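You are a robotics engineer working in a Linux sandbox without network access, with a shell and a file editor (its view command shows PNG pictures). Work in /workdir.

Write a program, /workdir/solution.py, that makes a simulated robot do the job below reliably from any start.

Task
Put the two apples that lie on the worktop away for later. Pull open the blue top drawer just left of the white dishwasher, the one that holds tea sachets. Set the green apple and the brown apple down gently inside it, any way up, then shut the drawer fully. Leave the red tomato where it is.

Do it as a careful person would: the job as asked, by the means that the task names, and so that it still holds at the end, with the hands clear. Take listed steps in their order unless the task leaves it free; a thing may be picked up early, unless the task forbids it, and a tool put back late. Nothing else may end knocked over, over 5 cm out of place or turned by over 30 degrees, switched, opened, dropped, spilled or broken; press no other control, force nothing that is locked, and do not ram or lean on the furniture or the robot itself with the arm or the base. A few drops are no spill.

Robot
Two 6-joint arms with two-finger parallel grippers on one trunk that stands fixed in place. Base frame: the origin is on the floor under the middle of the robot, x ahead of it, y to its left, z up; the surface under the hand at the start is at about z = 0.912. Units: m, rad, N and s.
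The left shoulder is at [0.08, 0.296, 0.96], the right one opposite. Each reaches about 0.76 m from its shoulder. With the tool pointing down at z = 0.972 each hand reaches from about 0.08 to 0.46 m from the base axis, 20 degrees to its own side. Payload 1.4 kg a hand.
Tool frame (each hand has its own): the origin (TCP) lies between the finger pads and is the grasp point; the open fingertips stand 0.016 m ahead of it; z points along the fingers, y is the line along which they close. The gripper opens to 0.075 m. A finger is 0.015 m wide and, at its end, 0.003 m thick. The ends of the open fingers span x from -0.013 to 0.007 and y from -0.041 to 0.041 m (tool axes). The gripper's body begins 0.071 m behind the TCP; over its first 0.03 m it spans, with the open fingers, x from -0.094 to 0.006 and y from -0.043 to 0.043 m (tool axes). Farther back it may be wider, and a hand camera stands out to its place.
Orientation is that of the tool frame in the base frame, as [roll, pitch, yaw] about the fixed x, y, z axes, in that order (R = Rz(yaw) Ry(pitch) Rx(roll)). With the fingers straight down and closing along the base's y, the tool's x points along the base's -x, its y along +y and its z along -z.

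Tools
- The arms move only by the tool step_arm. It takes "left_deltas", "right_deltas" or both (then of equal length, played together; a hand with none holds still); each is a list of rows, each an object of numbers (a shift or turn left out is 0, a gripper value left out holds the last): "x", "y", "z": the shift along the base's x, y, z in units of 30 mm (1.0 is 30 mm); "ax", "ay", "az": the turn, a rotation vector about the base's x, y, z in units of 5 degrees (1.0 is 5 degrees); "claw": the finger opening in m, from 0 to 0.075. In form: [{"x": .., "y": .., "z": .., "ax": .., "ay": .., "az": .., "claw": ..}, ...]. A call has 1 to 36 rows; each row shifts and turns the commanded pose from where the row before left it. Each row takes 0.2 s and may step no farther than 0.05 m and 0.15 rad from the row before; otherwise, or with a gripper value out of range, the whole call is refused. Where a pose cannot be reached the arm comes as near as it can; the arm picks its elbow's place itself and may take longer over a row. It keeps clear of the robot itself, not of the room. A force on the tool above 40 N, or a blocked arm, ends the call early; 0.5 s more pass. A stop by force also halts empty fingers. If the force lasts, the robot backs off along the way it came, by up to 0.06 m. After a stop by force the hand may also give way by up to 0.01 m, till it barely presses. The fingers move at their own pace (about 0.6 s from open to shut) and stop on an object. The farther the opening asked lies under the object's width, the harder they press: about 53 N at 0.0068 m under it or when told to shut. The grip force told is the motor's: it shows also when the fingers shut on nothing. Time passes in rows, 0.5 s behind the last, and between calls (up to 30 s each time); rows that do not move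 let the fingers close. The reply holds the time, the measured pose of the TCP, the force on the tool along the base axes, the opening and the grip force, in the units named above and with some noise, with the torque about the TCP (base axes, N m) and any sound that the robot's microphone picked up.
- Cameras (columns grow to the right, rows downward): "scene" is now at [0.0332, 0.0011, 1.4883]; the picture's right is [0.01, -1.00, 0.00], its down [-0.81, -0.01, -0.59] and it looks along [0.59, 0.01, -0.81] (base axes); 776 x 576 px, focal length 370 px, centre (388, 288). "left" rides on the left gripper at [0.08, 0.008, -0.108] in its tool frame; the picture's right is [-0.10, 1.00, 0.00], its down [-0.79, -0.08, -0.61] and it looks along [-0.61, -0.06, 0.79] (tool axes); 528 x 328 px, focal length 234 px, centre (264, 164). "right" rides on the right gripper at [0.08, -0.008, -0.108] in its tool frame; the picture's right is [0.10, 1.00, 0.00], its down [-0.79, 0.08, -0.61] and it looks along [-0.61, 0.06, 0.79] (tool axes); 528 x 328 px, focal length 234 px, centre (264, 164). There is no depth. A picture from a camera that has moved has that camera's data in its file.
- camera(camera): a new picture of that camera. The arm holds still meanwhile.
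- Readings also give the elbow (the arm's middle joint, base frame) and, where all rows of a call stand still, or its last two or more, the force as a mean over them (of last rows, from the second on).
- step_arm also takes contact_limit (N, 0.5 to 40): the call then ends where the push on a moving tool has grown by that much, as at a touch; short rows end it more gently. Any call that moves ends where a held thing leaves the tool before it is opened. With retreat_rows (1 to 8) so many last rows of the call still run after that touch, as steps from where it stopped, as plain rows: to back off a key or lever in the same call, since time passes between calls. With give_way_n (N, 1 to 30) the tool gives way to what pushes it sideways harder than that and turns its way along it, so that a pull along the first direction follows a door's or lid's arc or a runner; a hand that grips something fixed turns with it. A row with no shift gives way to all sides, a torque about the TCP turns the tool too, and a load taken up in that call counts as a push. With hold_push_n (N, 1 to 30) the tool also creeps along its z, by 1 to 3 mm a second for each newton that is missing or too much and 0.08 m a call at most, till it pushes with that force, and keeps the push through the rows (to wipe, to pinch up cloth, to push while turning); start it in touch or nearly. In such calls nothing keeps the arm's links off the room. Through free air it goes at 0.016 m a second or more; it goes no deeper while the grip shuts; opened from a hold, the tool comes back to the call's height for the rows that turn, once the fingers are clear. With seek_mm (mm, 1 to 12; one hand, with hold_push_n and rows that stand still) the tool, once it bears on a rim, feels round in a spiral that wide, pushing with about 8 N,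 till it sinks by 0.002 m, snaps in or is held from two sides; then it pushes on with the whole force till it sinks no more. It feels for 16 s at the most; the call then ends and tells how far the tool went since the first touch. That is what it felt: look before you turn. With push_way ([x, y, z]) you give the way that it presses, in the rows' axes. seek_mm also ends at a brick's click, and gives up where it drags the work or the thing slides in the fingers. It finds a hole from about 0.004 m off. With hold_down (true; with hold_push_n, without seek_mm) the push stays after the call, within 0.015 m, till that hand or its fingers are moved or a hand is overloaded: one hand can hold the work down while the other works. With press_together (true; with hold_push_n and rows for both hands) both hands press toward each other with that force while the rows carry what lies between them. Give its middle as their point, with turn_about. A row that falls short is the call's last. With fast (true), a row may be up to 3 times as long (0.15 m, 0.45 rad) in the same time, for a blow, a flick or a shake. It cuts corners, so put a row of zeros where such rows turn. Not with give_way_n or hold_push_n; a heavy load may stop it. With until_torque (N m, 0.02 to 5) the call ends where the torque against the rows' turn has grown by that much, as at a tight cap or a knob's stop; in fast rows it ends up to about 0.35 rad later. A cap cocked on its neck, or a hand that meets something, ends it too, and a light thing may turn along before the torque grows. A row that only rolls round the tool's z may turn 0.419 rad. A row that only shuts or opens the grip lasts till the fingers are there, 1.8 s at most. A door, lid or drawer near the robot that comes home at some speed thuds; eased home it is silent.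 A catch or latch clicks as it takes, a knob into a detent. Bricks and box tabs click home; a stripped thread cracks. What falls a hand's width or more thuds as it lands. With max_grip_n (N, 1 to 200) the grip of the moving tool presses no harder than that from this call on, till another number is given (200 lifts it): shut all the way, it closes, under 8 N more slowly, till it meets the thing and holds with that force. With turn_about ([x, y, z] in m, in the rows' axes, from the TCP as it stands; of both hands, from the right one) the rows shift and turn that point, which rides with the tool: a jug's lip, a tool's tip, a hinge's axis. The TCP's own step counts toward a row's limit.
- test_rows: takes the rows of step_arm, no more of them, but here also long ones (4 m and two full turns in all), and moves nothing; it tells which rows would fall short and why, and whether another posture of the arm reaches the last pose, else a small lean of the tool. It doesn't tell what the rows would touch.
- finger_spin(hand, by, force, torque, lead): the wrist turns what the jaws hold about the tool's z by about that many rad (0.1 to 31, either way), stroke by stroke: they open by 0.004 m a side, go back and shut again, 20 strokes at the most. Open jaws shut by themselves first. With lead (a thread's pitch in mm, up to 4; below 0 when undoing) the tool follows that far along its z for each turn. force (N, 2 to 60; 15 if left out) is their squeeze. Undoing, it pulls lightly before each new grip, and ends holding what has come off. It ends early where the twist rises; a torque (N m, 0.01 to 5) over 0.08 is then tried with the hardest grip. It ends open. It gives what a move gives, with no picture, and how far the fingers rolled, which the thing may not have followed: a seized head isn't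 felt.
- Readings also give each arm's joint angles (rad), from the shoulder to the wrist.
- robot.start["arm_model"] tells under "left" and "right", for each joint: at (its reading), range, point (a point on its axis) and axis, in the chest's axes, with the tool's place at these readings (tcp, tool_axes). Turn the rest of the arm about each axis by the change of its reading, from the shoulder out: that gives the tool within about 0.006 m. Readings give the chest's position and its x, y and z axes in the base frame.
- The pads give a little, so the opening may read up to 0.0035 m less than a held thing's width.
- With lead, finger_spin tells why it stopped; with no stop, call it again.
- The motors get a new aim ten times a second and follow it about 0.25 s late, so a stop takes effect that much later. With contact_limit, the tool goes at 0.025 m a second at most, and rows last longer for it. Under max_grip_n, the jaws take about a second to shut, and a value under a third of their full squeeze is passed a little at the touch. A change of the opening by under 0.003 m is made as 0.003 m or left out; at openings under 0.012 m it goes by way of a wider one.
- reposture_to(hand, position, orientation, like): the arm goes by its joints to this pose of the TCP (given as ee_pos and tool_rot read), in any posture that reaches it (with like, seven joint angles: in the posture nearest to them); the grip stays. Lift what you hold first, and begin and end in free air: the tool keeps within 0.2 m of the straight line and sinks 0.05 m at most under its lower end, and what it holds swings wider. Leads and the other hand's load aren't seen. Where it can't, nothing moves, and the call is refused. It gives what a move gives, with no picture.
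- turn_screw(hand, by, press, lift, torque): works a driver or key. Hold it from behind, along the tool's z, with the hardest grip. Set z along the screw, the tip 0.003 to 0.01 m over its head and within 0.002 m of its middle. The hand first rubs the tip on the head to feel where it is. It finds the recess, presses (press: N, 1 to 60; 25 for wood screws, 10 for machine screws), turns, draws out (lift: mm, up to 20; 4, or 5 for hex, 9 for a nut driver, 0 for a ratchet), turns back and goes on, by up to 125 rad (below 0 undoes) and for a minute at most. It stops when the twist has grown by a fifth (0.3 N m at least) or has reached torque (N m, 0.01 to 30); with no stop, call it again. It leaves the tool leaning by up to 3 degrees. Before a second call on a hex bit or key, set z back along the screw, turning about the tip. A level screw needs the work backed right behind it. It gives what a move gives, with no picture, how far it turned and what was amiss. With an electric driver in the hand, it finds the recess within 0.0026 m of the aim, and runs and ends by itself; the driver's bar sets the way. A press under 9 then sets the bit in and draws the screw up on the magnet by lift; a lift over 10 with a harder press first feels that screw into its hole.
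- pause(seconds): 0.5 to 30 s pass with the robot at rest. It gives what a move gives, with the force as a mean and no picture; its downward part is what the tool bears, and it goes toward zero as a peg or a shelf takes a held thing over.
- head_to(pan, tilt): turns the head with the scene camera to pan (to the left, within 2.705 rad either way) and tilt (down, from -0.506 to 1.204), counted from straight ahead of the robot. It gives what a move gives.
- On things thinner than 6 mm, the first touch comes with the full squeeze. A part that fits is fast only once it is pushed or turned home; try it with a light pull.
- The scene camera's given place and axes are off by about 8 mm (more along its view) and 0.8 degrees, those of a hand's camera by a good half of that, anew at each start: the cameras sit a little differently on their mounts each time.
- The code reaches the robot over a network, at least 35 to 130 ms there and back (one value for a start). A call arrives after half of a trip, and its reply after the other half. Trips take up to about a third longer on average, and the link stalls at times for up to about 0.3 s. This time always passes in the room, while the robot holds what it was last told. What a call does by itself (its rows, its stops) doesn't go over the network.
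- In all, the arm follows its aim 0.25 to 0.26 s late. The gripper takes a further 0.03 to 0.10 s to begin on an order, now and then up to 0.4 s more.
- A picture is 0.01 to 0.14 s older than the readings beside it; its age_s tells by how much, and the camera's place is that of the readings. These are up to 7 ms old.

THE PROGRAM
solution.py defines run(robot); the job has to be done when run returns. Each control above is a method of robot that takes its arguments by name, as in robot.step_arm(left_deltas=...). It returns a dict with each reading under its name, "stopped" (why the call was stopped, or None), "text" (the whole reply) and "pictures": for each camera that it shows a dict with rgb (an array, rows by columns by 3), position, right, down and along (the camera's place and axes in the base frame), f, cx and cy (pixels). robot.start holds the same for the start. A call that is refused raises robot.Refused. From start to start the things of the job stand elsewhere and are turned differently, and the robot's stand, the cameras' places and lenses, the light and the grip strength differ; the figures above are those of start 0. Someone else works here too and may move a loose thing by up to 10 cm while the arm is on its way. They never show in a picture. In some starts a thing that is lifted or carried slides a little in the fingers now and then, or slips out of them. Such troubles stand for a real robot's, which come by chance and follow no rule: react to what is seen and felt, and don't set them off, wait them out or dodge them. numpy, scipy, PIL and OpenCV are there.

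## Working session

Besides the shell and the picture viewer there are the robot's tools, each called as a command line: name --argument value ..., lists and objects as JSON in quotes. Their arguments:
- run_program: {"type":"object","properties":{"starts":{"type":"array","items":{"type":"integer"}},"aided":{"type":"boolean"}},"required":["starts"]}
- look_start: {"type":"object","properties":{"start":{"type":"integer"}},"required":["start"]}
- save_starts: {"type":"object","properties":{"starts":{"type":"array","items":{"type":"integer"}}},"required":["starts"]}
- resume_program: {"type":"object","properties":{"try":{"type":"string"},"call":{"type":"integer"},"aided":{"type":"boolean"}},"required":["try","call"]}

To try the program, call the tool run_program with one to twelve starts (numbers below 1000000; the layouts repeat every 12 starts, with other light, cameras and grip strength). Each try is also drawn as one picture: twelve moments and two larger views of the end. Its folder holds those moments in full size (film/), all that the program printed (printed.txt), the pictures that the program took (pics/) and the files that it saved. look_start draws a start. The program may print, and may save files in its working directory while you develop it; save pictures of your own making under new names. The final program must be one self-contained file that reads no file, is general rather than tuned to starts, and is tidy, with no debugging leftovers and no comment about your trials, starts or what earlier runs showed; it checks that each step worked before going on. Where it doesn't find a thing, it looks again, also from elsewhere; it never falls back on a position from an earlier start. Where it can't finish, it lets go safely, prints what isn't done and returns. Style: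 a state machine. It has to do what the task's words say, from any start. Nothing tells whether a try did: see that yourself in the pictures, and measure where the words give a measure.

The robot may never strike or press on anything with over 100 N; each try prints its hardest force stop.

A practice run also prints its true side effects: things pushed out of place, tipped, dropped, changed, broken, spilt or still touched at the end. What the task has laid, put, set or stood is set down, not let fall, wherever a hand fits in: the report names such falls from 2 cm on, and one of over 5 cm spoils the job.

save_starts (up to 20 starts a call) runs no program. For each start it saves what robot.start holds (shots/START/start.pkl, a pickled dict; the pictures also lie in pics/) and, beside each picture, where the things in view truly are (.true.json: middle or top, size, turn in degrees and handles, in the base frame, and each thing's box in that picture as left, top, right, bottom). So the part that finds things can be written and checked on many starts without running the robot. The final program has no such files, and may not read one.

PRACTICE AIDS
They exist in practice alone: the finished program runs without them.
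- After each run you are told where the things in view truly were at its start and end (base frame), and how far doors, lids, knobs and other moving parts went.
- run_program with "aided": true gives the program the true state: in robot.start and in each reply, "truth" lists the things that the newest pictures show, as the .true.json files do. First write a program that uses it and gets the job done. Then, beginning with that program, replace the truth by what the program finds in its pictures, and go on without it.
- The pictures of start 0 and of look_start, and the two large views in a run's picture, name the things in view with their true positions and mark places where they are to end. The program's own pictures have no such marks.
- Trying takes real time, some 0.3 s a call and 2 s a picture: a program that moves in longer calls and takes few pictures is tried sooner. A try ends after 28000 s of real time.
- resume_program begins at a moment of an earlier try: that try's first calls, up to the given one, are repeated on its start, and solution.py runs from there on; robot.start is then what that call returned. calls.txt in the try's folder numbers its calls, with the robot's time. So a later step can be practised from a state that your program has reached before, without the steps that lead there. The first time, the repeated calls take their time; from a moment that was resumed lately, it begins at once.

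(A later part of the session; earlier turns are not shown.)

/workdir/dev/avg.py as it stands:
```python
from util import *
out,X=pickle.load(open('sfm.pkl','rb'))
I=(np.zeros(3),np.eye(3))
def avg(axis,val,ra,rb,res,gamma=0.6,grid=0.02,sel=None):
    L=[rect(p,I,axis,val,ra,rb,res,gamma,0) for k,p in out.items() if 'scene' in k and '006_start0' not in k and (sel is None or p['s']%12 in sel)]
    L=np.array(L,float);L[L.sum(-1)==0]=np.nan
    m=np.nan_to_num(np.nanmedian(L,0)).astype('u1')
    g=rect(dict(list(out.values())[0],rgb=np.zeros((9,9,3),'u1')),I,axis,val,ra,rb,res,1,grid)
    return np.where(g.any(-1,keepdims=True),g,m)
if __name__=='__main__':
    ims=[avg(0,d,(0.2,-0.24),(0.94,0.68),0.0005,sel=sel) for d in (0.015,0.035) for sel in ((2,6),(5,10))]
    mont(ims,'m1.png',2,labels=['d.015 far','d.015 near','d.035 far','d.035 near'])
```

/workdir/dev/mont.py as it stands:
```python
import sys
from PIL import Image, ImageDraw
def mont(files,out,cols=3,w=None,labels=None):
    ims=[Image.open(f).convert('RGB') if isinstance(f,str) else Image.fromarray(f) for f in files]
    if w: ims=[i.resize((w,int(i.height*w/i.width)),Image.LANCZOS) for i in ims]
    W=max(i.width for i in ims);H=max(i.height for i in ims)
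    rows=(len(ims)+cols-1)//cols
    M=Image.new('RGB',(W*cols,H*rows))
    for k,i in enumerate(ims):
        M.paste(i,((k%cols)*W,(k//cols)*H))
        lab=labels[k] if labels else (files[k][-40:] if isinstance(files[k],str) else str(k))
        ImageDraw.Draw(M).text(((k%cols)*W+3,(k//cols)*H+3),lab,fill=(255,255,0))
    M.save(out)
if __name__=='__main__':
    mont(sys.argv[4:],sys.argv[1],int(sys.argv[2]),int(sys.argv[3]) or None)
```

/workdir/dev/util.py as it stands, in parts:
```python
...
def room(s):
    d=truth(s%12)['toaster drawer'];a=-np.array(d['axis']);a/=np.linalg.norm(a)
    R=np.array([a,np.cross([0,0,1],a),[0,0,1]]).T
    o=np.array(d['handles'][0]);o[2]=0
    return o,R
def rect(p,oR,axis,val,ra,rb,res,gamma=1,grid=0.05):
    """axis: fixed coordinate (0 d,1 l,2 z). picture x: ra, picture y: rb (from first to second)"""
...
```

View /workdir/dev/m1.png

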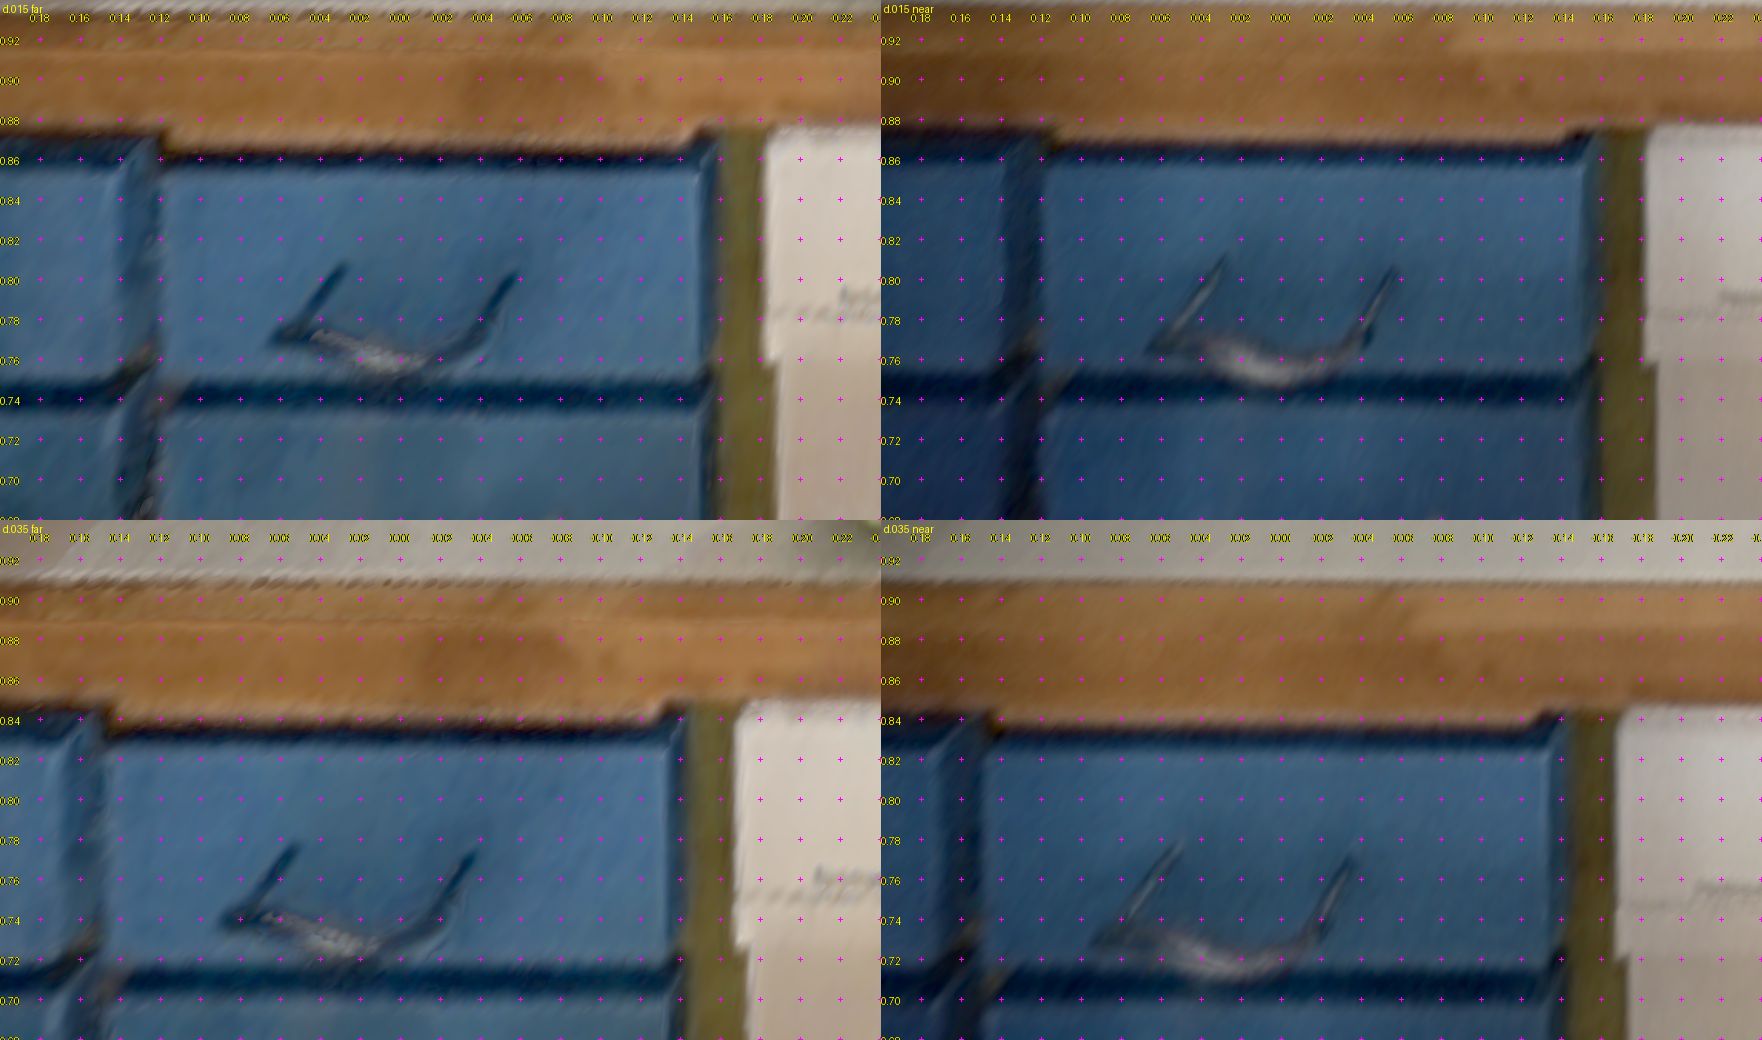

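```bash
cd /workdir/dev; cat > t.py <<'E'
from avg import *
p=out['../runs/006_start0/pics/053_scene.png']
ims=[rect(p,I,2,0.825,(0.2,-0.2),(0.1,-0.24),0.0007,0.6,0.02),rect(p,I,2,0.751,(0.2,-0.2),(0.1,-0.24),0.0007,0.6,0.02),rect(p,I,1,-0.125,(-0.24,0.1),(0.95,0.61),0.0007,0.6,0.02)]
mont(ims,'m1.png',3)
def hit(p,uv,axis,val):
    r=p['along']+(uv[0]-p['cx'])/p['f']*p['right']+(uv[1]-p['cy'])/p['f']*p['down'];return p['position']+r*(val-p['position'][axis])/r[axis]
def tri(*obs):
    A=0;b=0
    for k,uv in obs:
        p=out[k];r=p['along']+(uv[0]-p['cx'])/p['f']*p['right']+(uv[1]-p['cy'])/p['f']*p['down'];r/=np.linalg.norm(r);M=np.eye(3)-np.outer(r,r);A=A+M;b=b+M@p['position']
    return np.linalg.solve(A,b)
a='../runs/003_start5/pics/%s_scene.png'
p=out[a%'006']
for n,uv in (('pantry handle L',(990-776,228)),('R',(1087-776,220))): print(n,hit(p,uv,2,1.213),hit(p,uv,1,0.02))
for uv in ((1140-776,10),(1153-776,388),(967-776,255),(1083-776,478),(825-776,10),(912-776,273),(925-776,315)): print(uv,hit(p,uv,1,0.045),hit(p,uv,1,-0.03))
p=out['../shots/0/pics/000_scene.png']
print('pantry foot',hit(p,(310,421),2,0.0),hit(p,(310,421),1,0.045),hit(p,(50,20),1,0.045))
p=out[a%'004']
for uv in ((228,113),(421,115),(254,205),(416,221),(439,236),(497,239),(512,180),(443,175),(510,138),(243,45),(690,158)): print(uv,hit(p,uv,2,0.92),hit(p,uv,2,1.1),hit(p,uv,0,0.3))
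# plate, base frame
for k,s,uvs in ((a%'004',5,((166,496),(460,573))),(a%'006',5,((1109-776,398),)),('../shots/0/pics/000_scene.png',0,((680,455),(215,449),(132,448))),('../shots/10/pics/000_scene.png',10,((144,455),(450,440))),('../shots/9/pics/000_scene.png',9,((604,440),(518,340)))):
    o,R=room(s)
    for uv in uvs: print(k[-28:],uv,[R@hit(out[k],uv,2,z)+o for z in (0.87,0.893)])
mont([avg(2,0.912,(0.6,-1.0),(0.7,-0.05),0.001,0.8,0.05)],'m2.png',1)
E
python3 t.py 2>/dev/null
```

```text
pantry handle L [-0.5795  0.0252  1.213 ] [-0.5775  0.02    1.2165]
R [-0.4511  0.0202  1.213 ] [-0.4511  0.02    1.2131]
(364, 10) [-0.3631  0.045   1.4374] [-0.3726 -0.03    1.448 ]
(377, 388) [-0.3683  0.045   0.6765] [-0.3769 -0.03    0.8147]
(191, 255) [-0.6334  0.045   1.1573] [-0.5976 -0.03    1.2149]
(307, 478) [-0.6326  0.045   0.1224] [-0.5969 -0.03    0.3535]
(49, 10) [-0.6453  0.045   1.445 ] [-0.6075 -0.03    1.4543]
(136, 273) [-0.7192  0.045   1.1356] [-0.669  -0.03    1.1968]
(149, 315) [-0.7425  0.045   1.0437] [-0.6884 -0.03    1.1204]
pantry foot [-0.3647  0.0626  0.    ] [-0.3665  0.045   0.0492] [-0.3643  0.045   1.3505]
(228, 113) [0.4385 1.124  0.92  ] [0.187  0.6362 1.1   ] [0.3    0.8554 1.0191]
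(421, 115) [0.9544 0.4757 0.92  ] [0.5415 0.1907 1.1   ] [0.3    0.024  1.2053]
(254, 205) [0.0793 0.4378 0.92  ] [-0.0599  0.1646  1.1   ] [0.3    0.8708 0.6346]
(416, 221) [0.317  0.0293 0.92  ] [ 0.1035 -0.116   1.1   ] [0.3    0.0178 0.9343]
(439, 236) [ 0.3015 -0.0572  0.92  ] [ 0.0928 -0.1755  1.1   ] [ 0.3    -0.058   0.9213]
(497, 239) [ 0.3876 -0.1801  0.92  ] [ 0.152 -0.26   1.1  ] [ 0.3    -0.2098  0.9869]
(512, 180) [ 0.6944 -0.0721  0.92  ] [ 0.3628 -0.1857  1.1   ] [ 0.3    -0.2073  1.1341]
(443, 175) [0.5798 0.115  0.92  ] [ 0.2841 -0.0571  1.1   ] [ 0.3    -0.0479  1.0903]
(510, 138) [0.9842 0.078  0.92  ] [ 0.562  -0.0826  1.1   ] [ 0.3    -0.1822  1.2117]
(243, 45) [1.1949 2.115  0.92  ] [0.7068 1.3173 1.1   ] [0.3    0.6525 1.25  ]
(690, 158) [ 1.2371 -0.4816  0.92  ] [ 0.7358 -0.4671  1.1   ] [ 0.3    -0.4546  1.2565]
03_start5/pics/004_scene.png (166, 496) [array([-0.074 ,  0.4266,  0.87  ]), array([-0.0704,  0.4132,  0.893 ])]
03_start5/pics/004_scene.png (460, 573) [array([0.1373, 0.0246, 0.87  ]), array([0.1331, 0.026 , 0.893 ])]
03_start5/pics/006_scene.png (333, 398) [array([-0.0765,  0.4304,  0.87  ]), array([-0.0748,  0.4182,  0.893 ])]
./shots/0/pics/000_scene.png (680, 455) [array([ 0.1591, -0.4247,  0.87  ]), array([ 0.1544, -0.4085,  0.893 ])]
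./shots/0/pics/000_scene.png (215, 449) [array([0.1612, 0.2891, 0.87  ]), array([0.1565, 0.2785, 0.893 ])]
./shots/0/pics/000_scene.png (132, 448) [array([0.1615, 0.4207, 0.87  ]), array([0.1568, 0.4051, 0.893 ])]
/shots/10/pics/000_scene.png (144, 455) [array([-0.0747,  0.4209,  0.87  ]), array([-0.0711,  0.4062,  0.893 ])]
/shots/10/pics/000_scene.png (450, 440) [array([ 0.1527, -0.0182,  0.87  ]), array([ 0.1477, -0.0162,  0.893 ])]
./shots/9/pics/000_scene.png (604, 440) [array([-0.0749, -0.4219,  0.87  ]), array([-0.071 , -0.4074,  0.893 ])]
./shots/9/pics/000_scene.png (518, 340) [array([ 0.1521, -0.4137,  0.87  ]), array([ 0.1475, -0.3995,  0.893 ])]
```

View /workdir/dev/m1.png

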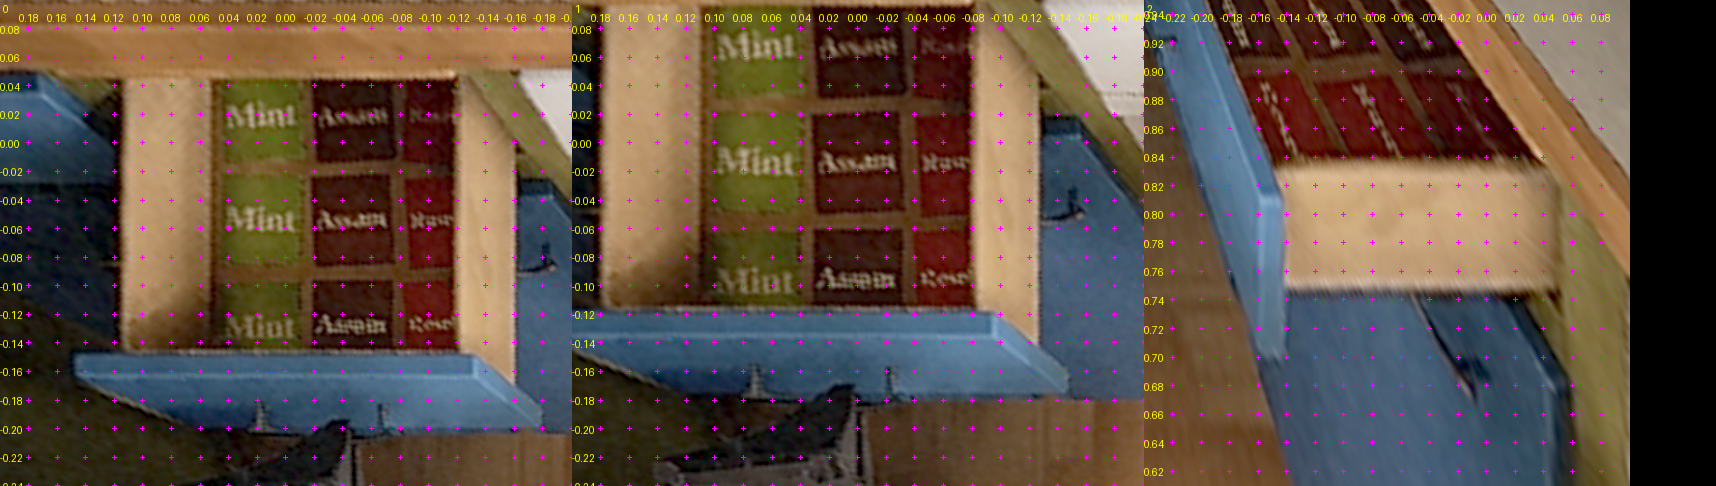

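View /workdir/dev/m2.png

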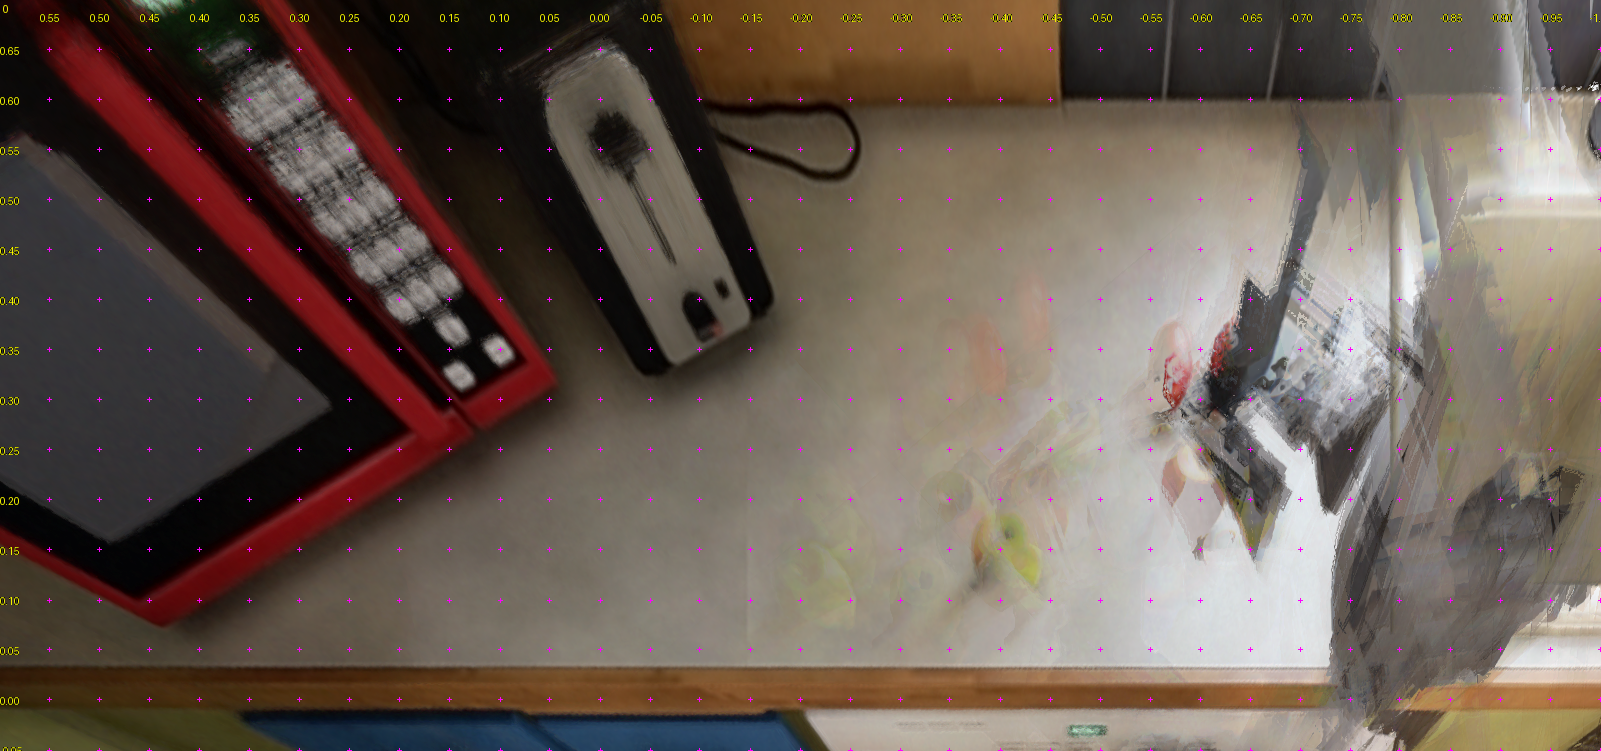

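```bash
mkdir -p /workdir/src; cd /workdir/src; cat > a_geom.py <<'E'
"""Puts the two apples into the tea drawer and shuts it.

The job is a state machine (class Job, at the end). It rests on a model of the arms, a model of the
kitchen's fixed furniture whose place is found in the head camera's pictures, and on the hand cameras,
which guide the last part of every reach.

Kitchen axes: the origin is on the floor under the shut drawer's handle; `d` points into the cabinets,
`l` to the left along them, `z` up. Units are m, rad, N and s.
"""
import cv2
import numpy as np
from scipy.ndimage import map_coordinates
from scipy.optimize import least_squares
from scipy.spatial.transform import Rotation

UP = np.array([0.0, 0.0, 1.0])
norm = np.linalg.norm


def unit(v):
    return v / norm(v, axis=-1, keepdims=True)


def turn(vector):
    return Rotation.from_rotvec(vector).as_matrix()


def turn_between(first, second):
    return Rotation.from_matrix(second @ first.T).as_rotvec()


def grid(*axes):
    """Every combination of the given values, as one flat array for each axis."""
    return [a.ravel() for a in np.meshgrid(*axes, indexing="ij")]


def degrees(first, last, step):
    return np.radians(np.arange(first, last + 1e-6, step))


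def tool_axes(heading, dip, roll):
    """Orientation of a tool that points `dip` below the horizontal; at roll 0 its camera is underneath."""
    heading, dip, roll = np.broadcast_arrays(heading, dip, roll)
    z = np.stack([np.cos(heading) * np.cos(dip), np.sin(heading) * np.cos(dip), -np.sin(dip)], -1)
    x = np.stack([-np.cos(heading) * np.sin(dip), -np.sin(heading) * np.sin(dip), -np.cos(dip)], -1)
    x = np.cos(roll)[..., None] * x + np.sin(roll)[..., None] * np.cross(z, x)
    return np.stack([x, np.cross(z, x), z], -1)


# ---------------------------------------------------------------------------------------------- arms

HANDS = ("left", "right")
MOUNT = {"left": np.array([0.06, 0.3, 0.96]), "right": np.array([0.06, -0.3, 0.96])}
SHOULDER_OUT, UPPER_ARM, FOREARM, FOREARM_BEND, WRIST = 0.02, 0.264, 0.2523, 0.2402, 0.0738
WRIST_TO_TCP = np.array([0.044, 0.0, 0.1666])
# Joints: swivel, shoulder, elbow, wrist pitch, wrist yaw, roll.
JOINT_LOW = np.array([-2.5, -1.5, 0.3, -1.536, -1.536, -2.059])
JOINT_HIGH = np.array([2.5, 2.05, 3.0, 1.536, 1.536, 2.059])
OPEN = 0.075
PLATE = (-0.075, 0.157, -0.42, 0.42, 0.84, 0.875)


def other(hand):
    return HANDS[1 - HANDS.index(hand)]


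def joints_for(hand, position, axes):
    """Inverse kinematics. Gives the joints and how much farther the arm could still stretch."""
    wrist = position - axes @ WRIST_TO_TCP - MOUNT[hand]
    x, z = axes[..., 0], axes[..., 2]
    swivel = np.arctan2(wrist[..., 1], wrist[..., 0])
    out = np.stack([np.cos(swivel), np.sin(swivel), 0 * swivel], -1)
    pitch = np.arctan2((z * out).sum(-1), z[..., 2]) % (2 * np.pi)
    yaw = np.arcsin(np.clip((z * np.cross(UP, out)).sum(-1), -1, 1))
    under = np.cos(pitch)[..., None] * out - np.sin(pitch)[..., None] * UP
    roll = np.arctan2((np.cross(under, x) * z).sum(-1), (under * x).sum(-1))
    far = np.hypot(wrist[..., 0], wrist[..., 1]) - SHOULDER_OUT - WRIST * np.sin(pitch)
    high = wrist[..., 2] - WRIST * np.cos(pitch)
    span = np.hypot(far, high)
    bend = np.arccos(np.clip((span ** 2 - UPPER_ARM ** 2 - FOREARM ** 2) / (2 * UPPER_ARM * FOREARM), -1, 1))
    shoulder = np.arctan2(far, high) - np.arctan2(FOREARM * np.sin(bend), UPPER_ARM + FOREARM * np.cos(bend))
    elbow = bend + FOREARM_BEND
    joints = np.stack([swivel, shoulder, elbow, pitch - shoulder - elbow, yaw, roll], -1)
    return joints, UPPER_ARM + FOREARM - span


def joint_room(joints):
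    return np.minimum(joints - JOINT_LOW, JOINT_HIGH - joints).min(-1)


def links(hand, joints):
    """Forward kinematics: TCP, tool axes and the middles of the spheres that cover the arm."""
    swivel, shoulder, elbow, wrist_pitch, yaw, roll = np.moveaxis(joints[..., None], -2, 0)
    out = np.concatenate([np.cos(swivel), np.sin(swivel), 0 * swivel], -1)

    def way(angle):
        return np.sin(angle) * out + np.cos(angle) * UP

    pitch = shoulder + elbow + wrist_pitch
    root = MOUNT[hand] + SHOULDER_OUT * out
    knee = root + UPPER_ARM * way(shoulder)
    hump = knee + 0.06 * way(shoulder + elbow - np.pi / 2)
    joint = knee + FOREARM * way(shoulder + elbow - FOREARM_BEND)
    wrist = joint + WRIST * way(pitch)
    under = way(pitch + np.pi / 2)
    z = np.cos(yaw) * way(pitch) + np.sin(yaw) * np.cross(UP, out)
    x = np.cos(roll) * under + np.sin(roll) * np.cross(z, under)
    axes = np.stack([x, np.cross(z, x), z], -1)
    spheres = [root + (knee - root) * k for k in (0.35, 0.6, 0.8, 1.0)]
    spheres += [hump + (joint - hump) * k for k in (0.0, 0.2, 0.4, 0.6, 0.8, 1.0)]
    spheres += [joint - 0.045 * under, wrist - 0.065 * under, wrist - 0.03 * under]
    return wrist + axes @ WRIST_TO_TCP, axes, np.stack(spheres, -2)


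ARM_RADII = np.array([0.04, 0.04, 0.05, 0.055, 0.055, 0.045, 0.04, 0.04, 0.04, 0.045, 0.04, 0.042, 0.036])


def hand_spheres(width):
    """Spheres (x, y, z, radius) in the tool frame that cover the fingers, the body and the camera."""
    spheres = []
    sections = ((0.014, -0.009, 0.003), (0.002, -0.014, 0.007), (-0.012, -0.02, 0.012), (-0.026, -0.028, 0.019),
                (-0.04, -0.04, 0.027), (-0.053, -0.065, 0.03), (-0.066, -0.092, 0.032))
    for z, back, thick in sections:
        for x in np.linspace(back + 0.002, 0.005, 2 + int(-back / 0.025)):
            spheres += [(x, side * (width / 2 + thick - 0.002), z, 0.002) for side in (-1, 1)]
    spheres += [(x, y, -0.086, 0.016) for x in (-0.079, -0.044, -0.009) for y in (-0.03, 0.0, 0.03)]
    spheres += [(-0.044, 0.0, z, 0.034) for z in (-0.115, -0.14, -0.165)]
    spheres += [(x, 0.0, -0.113, 0.01) for x in (0.0, 0.017, 0.034, 0.051, 0.068)]
    spheres += [(0.087, 0.0, -0.114, 0.021)]
    return np.array(spheres)


def body(hand, joints, width, held=None):
    """Middles (base frame) and radii of all spheres of an arm, with what it holds as the last one."""
    tcp, axes, arm = links(hand, joints)
    spheres = hand_spheres(width)
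    if held is not None:
        spheres = np.vstack([spheres, held])
    middles = tcp[..., None, :] + spheres[:, :3] @ np.swapaxes(axes, -1, -2)
    return np.concatenate([arm, middles], -2), np.concatenate([ARM_RADII, spheres[:, 3]])


# ------------------------------------------------------------------------------------------- kitchen

WORKTOP, WORKTOP_EDGE = 0.912, 0.016
HANDLE = np.array([0.0, 0.0, 0.786])
FRONT, FRONT_TOP, FRONT_BOTTOM, FRONT_HALF = 0.028, 0.84, 0.727, 0.14
INSIDE_FRONT, INSIDE_HALF, INSIDE_FLOOR, WALL_TOP = 0.057, 0.11, 0.751, 0.825
APPLE_RADIUS, APPLE_HALF_HEIGHT = 0.033, 0.028

# Boxes: d from, d to, l from, l to, z from, z to.
FURNITURE = {
    "worktop": (WORKTOP_EDGE, 1.0, -3.0, 1.0, 0.873, WORKTOP),
    "board": (0.032, 1.0, -0.13, 0.13, 0.847, 0.873),
    "dishwasher": (0.005, 1.0, -3.0, -0.165, 0.0, 0.88),
    "cupboard": (-0.005, 1.0, -0.165, 1.0, 0.0, 0.69),
    "next drawer": (-0.005, 1.0, 0.15, 1.0, 0.0, 0.84),
    "frame": (0.045, 1.0, -0.17, 0.17, 0.0, 0.88),
    "pantry": (-0.64, -0.362, 0.042, 1.0, 0.0, 2.5),
    "pantry handle": (-0.585, -0.445, 0.003, 0.05, 1.203, 1.223),
    "fridge": (-1.5, -0.64, -0.05, 1.0, 0.0, 2.5),
    "side wall": (-1.0, 1.0, 0.5, 1.0, 0.0, 2.5),
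    "back wall": (0.57, 1.0, -3.0, 1.0, 0.0, 2.5),
    "shelf": (0.28, 1.0, -0.48, 1.0, 1.23, 2.5),
    "microwave": (0.13, 1.0, 0.02, 1.0, 0.9, 1.22),
    "microwave corner": (0.04, 1.0, 0.25, 1.0, 0.9, 1.22),
    "toaster": (0.3, 1.0, -0.18, 0.05, 0.9, 1.12),
    "tap": (0.3, 1.0, -1.5, -0.95, 0.9, 1.4),
    "sink rim": (0.05, 1.0, -1.7, -0.79, 0.9, 0.928),
}


def drawer_boxes(opening):
    """The drawer's parts when it stands open by so much."""
    front, back = FRONT - opening, 0.1
    return {
        "front": (front, front + 0.019, -FRONT_HALF, FRONT_HALF, FRONT_BOTTOM, FRONT_TOP),
        "inner front": (front, INSIDE_FRONT - opening, -0.12, 0.12, 0.74, WALL_TOP),
        "right wall": (front, back, -0.12, -INSIDE_HALF, 0.74, WALL_TOP),
        "left wall": (front, back, INSIDE_HALF, 0.12, 0.74, WALL_TOP),
        "floor": (front, back, -0.12, 0.12, 0.74, INSIDE_FLOOR),
        "handle": (front - 0.033, front, -0.055, 0.055, 0.781, 0.791),
    }


def box_distance(points, box):
    """Signed distance from points to a box."""
    gaps = [np.maximum(box[2 * k] - points[..., k], points[..., k] - box[2 * k + 1]) for k in range(3)]
    outside = np.sqrt(sum(np.maximum(g, 0) ** 2 for g in gaps))
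    return outside + np.minimum(np.maximum(np.maximum(gaps[0], gaps[1]), gaps[2]), 0)


class Kitchen:
    """Where the kitchen lies in the base frame."""

    def __init__(self, x, y, heading):
        self.origin = np.array([x, y, 0.0])
        self.heading = heading
        self.axes = turn(heading * UP)
        self.inward, self.leftward = self.axes[:, 0], self.axes[:, 1]

    def to_base(self, points):
        return np.asarray(points) @ self.axes.T + self.origin

    def from_base(self, points):
        return (points - self.origin) @ self.axes
E
cd ../dev; cat > t.py <<'E'
import sys;sys.path.insert(0,'../src')
from a_geom import *
from util import room
np.set_printoptions(precision=3,suppress=True,linewidth=170)
def K(s):
    o,R=room(s);return Kitchen(o[0],o[1],np.arctan2(R[1,0],R[0,0]))
def clear(k,h,q,w,boxes,plate=True):
    P,r=body(h,q,w);L=k.from_base(P).astype('f4')
    c={n:(box_distance(L,b)-r).min(-1) for n,b in boxes.items()}
    if plate: c['plate']=(box_distance(P,PLATE)-r).min(-1)
    return c
if __name__=='__main__':
  k=K(0);R=tool_axes(k.heading+np.radians(15),np.radians(25),-np.pi/2);p=k.to_base([-0.2296,-0.0144,0.7839])
  q,_=joints_for('left',p,R);print(q,links('left',q)[0]-p,abs(links('left',q)[1]-R).max(),{n:round(float(v),3) for n,v in clear(k,'left',q,0.007,FURNITURE).items() if v<0.05})
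  k=K(2);R=Rotation.from_euler('xyz',[3.138,-0.026,3.131]).as_matrix();q,_=joints_for('left',np.array([0.3497,0.3011,0.8899]),R)
  print({n:round(float(v),3) for n,v in clear(k,'left',q,0.075,FURNITURE).items() if v<0.05})
  # placing
  for s,h in ((1,'right'),(0,'right'),(6,'right'),(2,'right'),(5,'left')):
    k=K(s)
    for op in (0.18,0.22,0.28):
      B={**{n:FURNITURE[n] for n in ('worktop','board','dishwasher','frame','pantry')},**drawer_boxes(op)}
      fl=B.pop('floor')
      res=[]
      for d in np.arange(INSIDE_FRONT-op+0.04,-0.02,0.02):
        best=(-1,)
        for l in (-0.07,-0.055,-0.04,-0.02):
          p=k.to_base([d,l,0.781]);az=np.arctan2(*(p-MOUNT[h])[1::-1])
          a,t,r=grid(degrees(-50,50,10),degrees(35,85,5),degrees(-120,120,10))
          R=tool_axes(az+a,t,r);q,sl=joints_for(h,p,R);ok=(joint_room(q)>0.04)&(sl>0.006)
          if not ok.any(): continue
          c=np.min(list(clear(k,h,q[ok],0.075,B).values()),0);i=c.argmax()
          if c[i]>best[0]: best=(round(float(c[i]),3),l,*[int(round(np.degrees(x[ok][i]))) for x in (a,t,r)])
        res.append((round(float(d),2),)+best)
      print(s,op,res)
E
time python3 t.py
```

```text
[ 0.021  0.828  2.393 -1.15  -0.489 -1.32 ] [-0.  0. -0.] 1.6653345369377348e-16 {'pantry': -0.011, 'pantry handle': 0.033}
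{'pantry': 0.007}
1 0.18 [(-0.08, 0.003, -0.02, 20, 60, 70), (-0.06, 0.006, -0.07, 50, 60, 30), (-0.04, 0.006, -0.055, 10, 65, -20), (-0.02, 0.005, -0.04, -30, 50, -40)]
1 0.22 [(-0.12, 0.007, -0.02, 30, 60, 80), (-0.1, 0.017, -0.055, 50, 55, 40), (-0.08, 0.022, -0.04, 30, 60, 10), (-0.06, 0.024, -0.04, 0, 65, -20), (-0.04, 0.025, -0.055, -40, 55, -50), (-0.02, 0.019, -0.055, -50, 45, -80)]
1 0.28 [(-0.18, 0.012, -0.02, 50, 40, 100), (-0.16, 0.018, -0.04, 50, 50, 70), (-0.14, 0.026, -0.04, 30, 60, 30), (-0.12, 0.03, -0.04, 20, 65, 20), (-0.1, 0.03, -0.04, -10, 65, -20), (-0.08, 0.03, -0.055, -30, 65, -40), (-0.06, 0.03, -0.055, -40, 60, -50), (-0.04, 0.025, -0.055, -40, 55, -50), (-0.02, 0.021, -0.02, -40, 40, -100)]
0 0.18 [(-0.08, 0.0, -0.07, 0, 35, 70), (-0.06, 0.004, -0.055, 30, 50, 10), (-0.04, 0.004, -0.055, 0, 55, -20), (-0.02, 0.005, -0.04, -20, 40, -30)]
0 0.22 [(-0.12, 0.004, -0.02, 30, 40, 60), (-0.1, 0.009, -0.04, 30, 45, 20), (-0.08, 0.017, -0.04, 20, 50, 10), (-0.06, 0.017, -0.04, 0, 50, -10), (-0.04, 0.015, -0.04, -10, 50, -30), (-0.02, 0.01, -0.055, -30, 45, -40)]
0 0.28 [(-0.18, 0.006, -0.02, 30, 40, 70), (-0.16, 0.013, -0.04, 30, 45, 30), (-0.14, 0.017, -0.04, 10, 55, 0), (-0.12, 0.022, -0.04, 0, 55, -10), (-0.1, 0.018, -0.04, 10, 50, 0), (-0.08, 0.018, -0.04, 10, 50, 0), (-0.06, 0.017, -0.04, 0, 50, -10), (-0.04, 0.015, -0.04, -10, 50, -30), (-0.02, 0.011, -0.02, -30, 35, -90)]
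6 0.18 [(-0.08, -0.0, -0.07, 10, 35, 90), (-0.06, 0.002, -0.04, 30, 45, 0), (-0.04, 0.003, -0.04, 20, 45, -10), (-0.02, 0.005, -0.04, -10, 40, -30)]
6 0.22 [(-0.12, 0.001, -0.07, 10, 35, 90), (-0.1, 0.006, -0.04, 30, 45, 10), (-0.08, 0.011, -0.04, 30, 45, 10), (-0.06, 0.017, -0.04, 0, 50, -10), (-0.04, 0.012, -0.04, -10, 45, -30), (-0.02, 0.009, -0.055, -30, 40, -40)]
6 0.28 [(-0.18, 0.004, -0.02, 30, 40, 60), (-0.16, 0.009, -0.04, 30, 45, 20), (-0.14, 0.017, -0.04, 20, 50, 10), (-0.12, 0.018, -0.04, 10, 50, 0), (-0.1, 0.018, -0.04, 10, 50, 0), (-0.08, 0.018, -0.04, 10, 50, 0), (-0.06, 0.017, -0.04, 0, 50, -10), (-0.04, 0.012, -0.02, -20, 40, -80), (-0.02, 0.009, -0.055, -30, 40, -40)]
2 0.18 [(-0.08, -0.001, -0.07, 0, 35, 60), (-0.06, -0.002, -0.07, 10, 40, 70), (-0.04, -0.003, -0.07, 10, 35, -20), (-0.02, -0.005, -0.07, 10, 35, -20)]
2 0.22 [(-0.12, 0.0, -0.07, 10, 35, 90), (-0.1, 0.0, -0.07, 10, 35, 90), (-0.08, -0.001, -0.07, 0, 35, 60), (-0.06, -0.002, -0.04, -10, 35, -30), (-0.04, -0.002, -0.07, -10, 40, -10), (-0.02, -0.005, -0.055, -20, 35, 20)]
2 0.28 [(-0.18, 0.001, -0.07, 10, 35, 100), (-0.16, 0.001, -0.07, 0, 35, 80), (-0.14, 0.004, -0.04, 10, 40, 0), (-0.12, 0.003, -0.04, 0, 40, 0), (-0.1, 0.0, -0.07, 10, 35, 90), (-0.08, 0.0, -0.04, -10, 35, -20), (-0.06, -0.002, -0.04, -10, 35, -30), (-0.04, -0.002, -0.07, -10, 40, -10), (-0.02, -0.003, -0.07, -40, 40, 50)]
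5 0.18 [(-0.08, 0.017, -0.02, -30, 80, 0), (-0.06, 0.013, -0.02, -20, 65, 20), (-0.04, 0.008, -0.055, 40, 80, -30), (-0.02, 0.008, -0.07, -50, 45, -100)]
5 0.22 [(-0.12, 0.025, -0.02, -50, 85, -10), (-0.1, 0.021, -0.02, -50, 80, -20), (-0.08, 0.017, -0.02, -30, 80, 10), (-0.06, 0.024, -0.02, 50, 75, -20), (-0.04, 0.027, -0.04, -50, 60, -110), (-0.02, 0.028, -0.07, -30, 45, -100)]
5 0.28 [(-0.18, 0.024, -0.02, -50, 85, 0), (-0.16, 0.024, -0.02, -50, 85, -10), (-0.14, 0.025, -0.02, -50, 85, -10), (-0.12, 0.038, -0.02, 50, 85, 30), (-0.1, 0.048, -0.04, -50, 85, -100), (-0.08, 0.051, -0.04, -50, 70, -110), (-0.06, 0.048, -0.04, -40, 60, -110), (-0.04, 0.041, -0.04, -30, 50, -110), (-0.02, 0.032, -0.04, -30, 40, -120)]
real	0m11.725s
user	0m9.830s
sys	0m1.084s
```

```bash
cd /workdir/dev; cat > t2.py <<'E'
from t import *
def grips(k,al,be,fl):
    z0=np.cos(al)[:,None]*k.inward-np.sin(al)[:,None]*UP
    y=(np.sin(al)[:,None]*k.inward+np.cos(al)[:,None]*UP)*fl[:,None]
    z=np.cos(be)[:,None]*z0+np.sin(be)[:,None]*k.leftward
    return np.stack([np.cross(y,z),y,z],-1)
for s in (1,0,6,2,5):
    k=K(s);al,be,fl,ll=grid(degrees(10,75,5),degrees(-30,60,5),[1,-1],[0,-0.015]);R=grips(k,al,be,fl)
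    S=np.arange(0,0.33,0.02);OK=[];C=[]
    for op in S:
        p=k.to_base(np.stack([0*ll-op,ll,0*ll+0.786],-1));q,sl=joints_for('left',p,R)
        D=drawer_boxes(op)
        c=np.min(list(clear(k,'left',q,0.012,FURNITURE).values()),0)
        c2=clear(k,'left',q,0.024,{'f':D['front']},False)['f']
        OK.append((joint_room(q)>0.06)&(sl>0.006)&(c>0.015)&(c2>0.001));C.append(c)
    OK=np.array(OK)
    for st in (0,3,5):
      reach=np.cumprod(OK[st:],0).sum(0);o=np.argsort(-reach+al*0.5+abs(be)*0.5)[:5]
      print(s,S[st],[(round(float(S[st+reach[i]-1]),2),int(round(np.degrees(al[i]))),int(round(np.degrees(be[i]))),int(fl[i]),float(ll[i])) for i in o])
print(grips(K(5),np.array([0.]),np.array([0.]),np.array([1]))[0])
E
time python3 t2.py
```

```text
1 0.0 [(0.32, 40, 35, -1, -0.015), (0.32, 45, 35, -1, -0.015), (0.3, 45, 30, 1, -0.015), (0.28, 40, 30, 1, -0.015), (0.28, 35, 35, -1, -0.015)]
1 0.06 [(0.32, 40, 35, -1, -0.015), (0.32, 50, 30, 1, -0.015), (0.32, 45, 35, -1, -0.015), (0.32, 50, 35, -1, -0.015), (0.32, 45, 40, -1, -0.015)]
1 0.1 [(0.32, 40, 35, -1, -0.015), (0.32, 50, 30, 1, -0.015), (0.32, 45, 35, -1, -0.015), (0.32, 45, 40, -1, -0.015), (0.32, 50, 35, -1, -0.015)]
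0 0.0 [(0.32, 35, 35, -1, -0.015), (0.32, 40, 30, 1, -0.015), (0.32, 40, 35, -1, -0.015), (0.32, 45, 30, 1, -0.015), (0.32, 45, 35, -1, -0.015)]
0 0.06 [(0.32, 40, 30, 1, -0.015), (0.32, 35, 35, -1, -0.015), (0.32, 45, 30, 1, -0.015), (0.32, 40, 35, -1, -0.015), (0.32, 40, 40, -1, -0.015)]
0 0.1 [(0.32, 40, 30, 1, -0.015), (0.32, 35, 35, -1, -0.015), (0.32, 40, 35, -1, -0.015), (0.32, 45, 30, 1, -0.015), (0.32, 50, 30, 1, -0.015)]
6 0.0 [(0.32, 30, 35, -1, -0.015), (0.32, 35, 30, 1, -0.015), (0.32, 35, 35, 1, 0.0), (0.32, 40, 30, 1, -0.015), (0.32, 35, 35, 1, -0.015)]
6 0.06 [(0.32, 30, 35, -1, -0.015), (0.32, 35, 30, 1, -0.015), (0.32, 40, 30, 1, -0.015), (0.32, 35, 35, 1, -0.015), (0.32, 35, 35, 1, 0.0)]
6 0.1 [(0.32, 30, 35, -1, -0.015), (0.32, 35, 30, 1, -0.015), (0.32, 40, 30, 1, -0.015), (0.32, 35, 35, 1, -0.015), (0.32, 35, 35, -1, -0.015)]
2 0.0 [(0.32, 25, 35, -1, -0.015), (0.32, 30, 30, 1, -0.015), (0.32, 30, 35, 1, -0.015), (0.32, 30, 35, 1, 0.0), (0.32, 30, 35, -1, -0.015)]
2 0.06 [(0.32, 30, 30, 1, -0.015), (0.32, 25, 35, -1, -0.015), (0.32, 30, 35, -1, -0.015), (0.32, 30, 35, 1, 0.0), (0.32, 35, 30, 1, -0.015)]
2 0.1 [(0.32, 30, 30, 1, -0.015), (0.32, 25, 35, -1, -0.015), (0.32, 35, 30, 1, -0.015), (0.32, 30, 35, 1, 0.0), (0.32, 30, 35, -1, -0.015)]
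5 0.0 [(0.18, 40, -25, -1, 0.0), (0.18, 35, -30, -1, -0.015), (0.18, 50, -20, -1, 0.0), (0.18, 45, -25, -1, 0.0), (0.18, 50, -25, -1, 0.0)]
5 0.06 [(0.22, 65, -15, -1, 0.0), (0.22, 65, -20, -1, -0.015), (0.22, 65, -20, -1, 0.0), (0.2, 55, -20, -1, 0.0), (0.2, 55, -25, -1, -0.015)]
5 0.1 [(0.22, 65, -15, -1, 0.0), (0.22, 65, -20, -1, 0.0), (0.22, 65, -20, -1, -0.015), (0.2, 55, -20, -1, 0.0), (0.2, 50, -30, -1, -0.015)]
[[0. 0. 1.]
 [1. 0. 0.]
 [0. 1. 0.]]
real	0m4.484s
user	0m3.514s
sys	0m0.554s
```

```bash
cd /workdir; cat > solution.py <<'E'
import numpy as np, pickle
def run(robot):
    log=[]
    for pan,tilt in [(-0.6,1.05),(0.0,0.7),(0.6,1.05)]:
        r=robot.head_to(pan=pan,tilt=tilt)
        log.append((r,robot.camera(camera='scene')))
    pickle.dump((robot.start,log),open('log.pkl','wb'))
E
```

```text
(no output)
```

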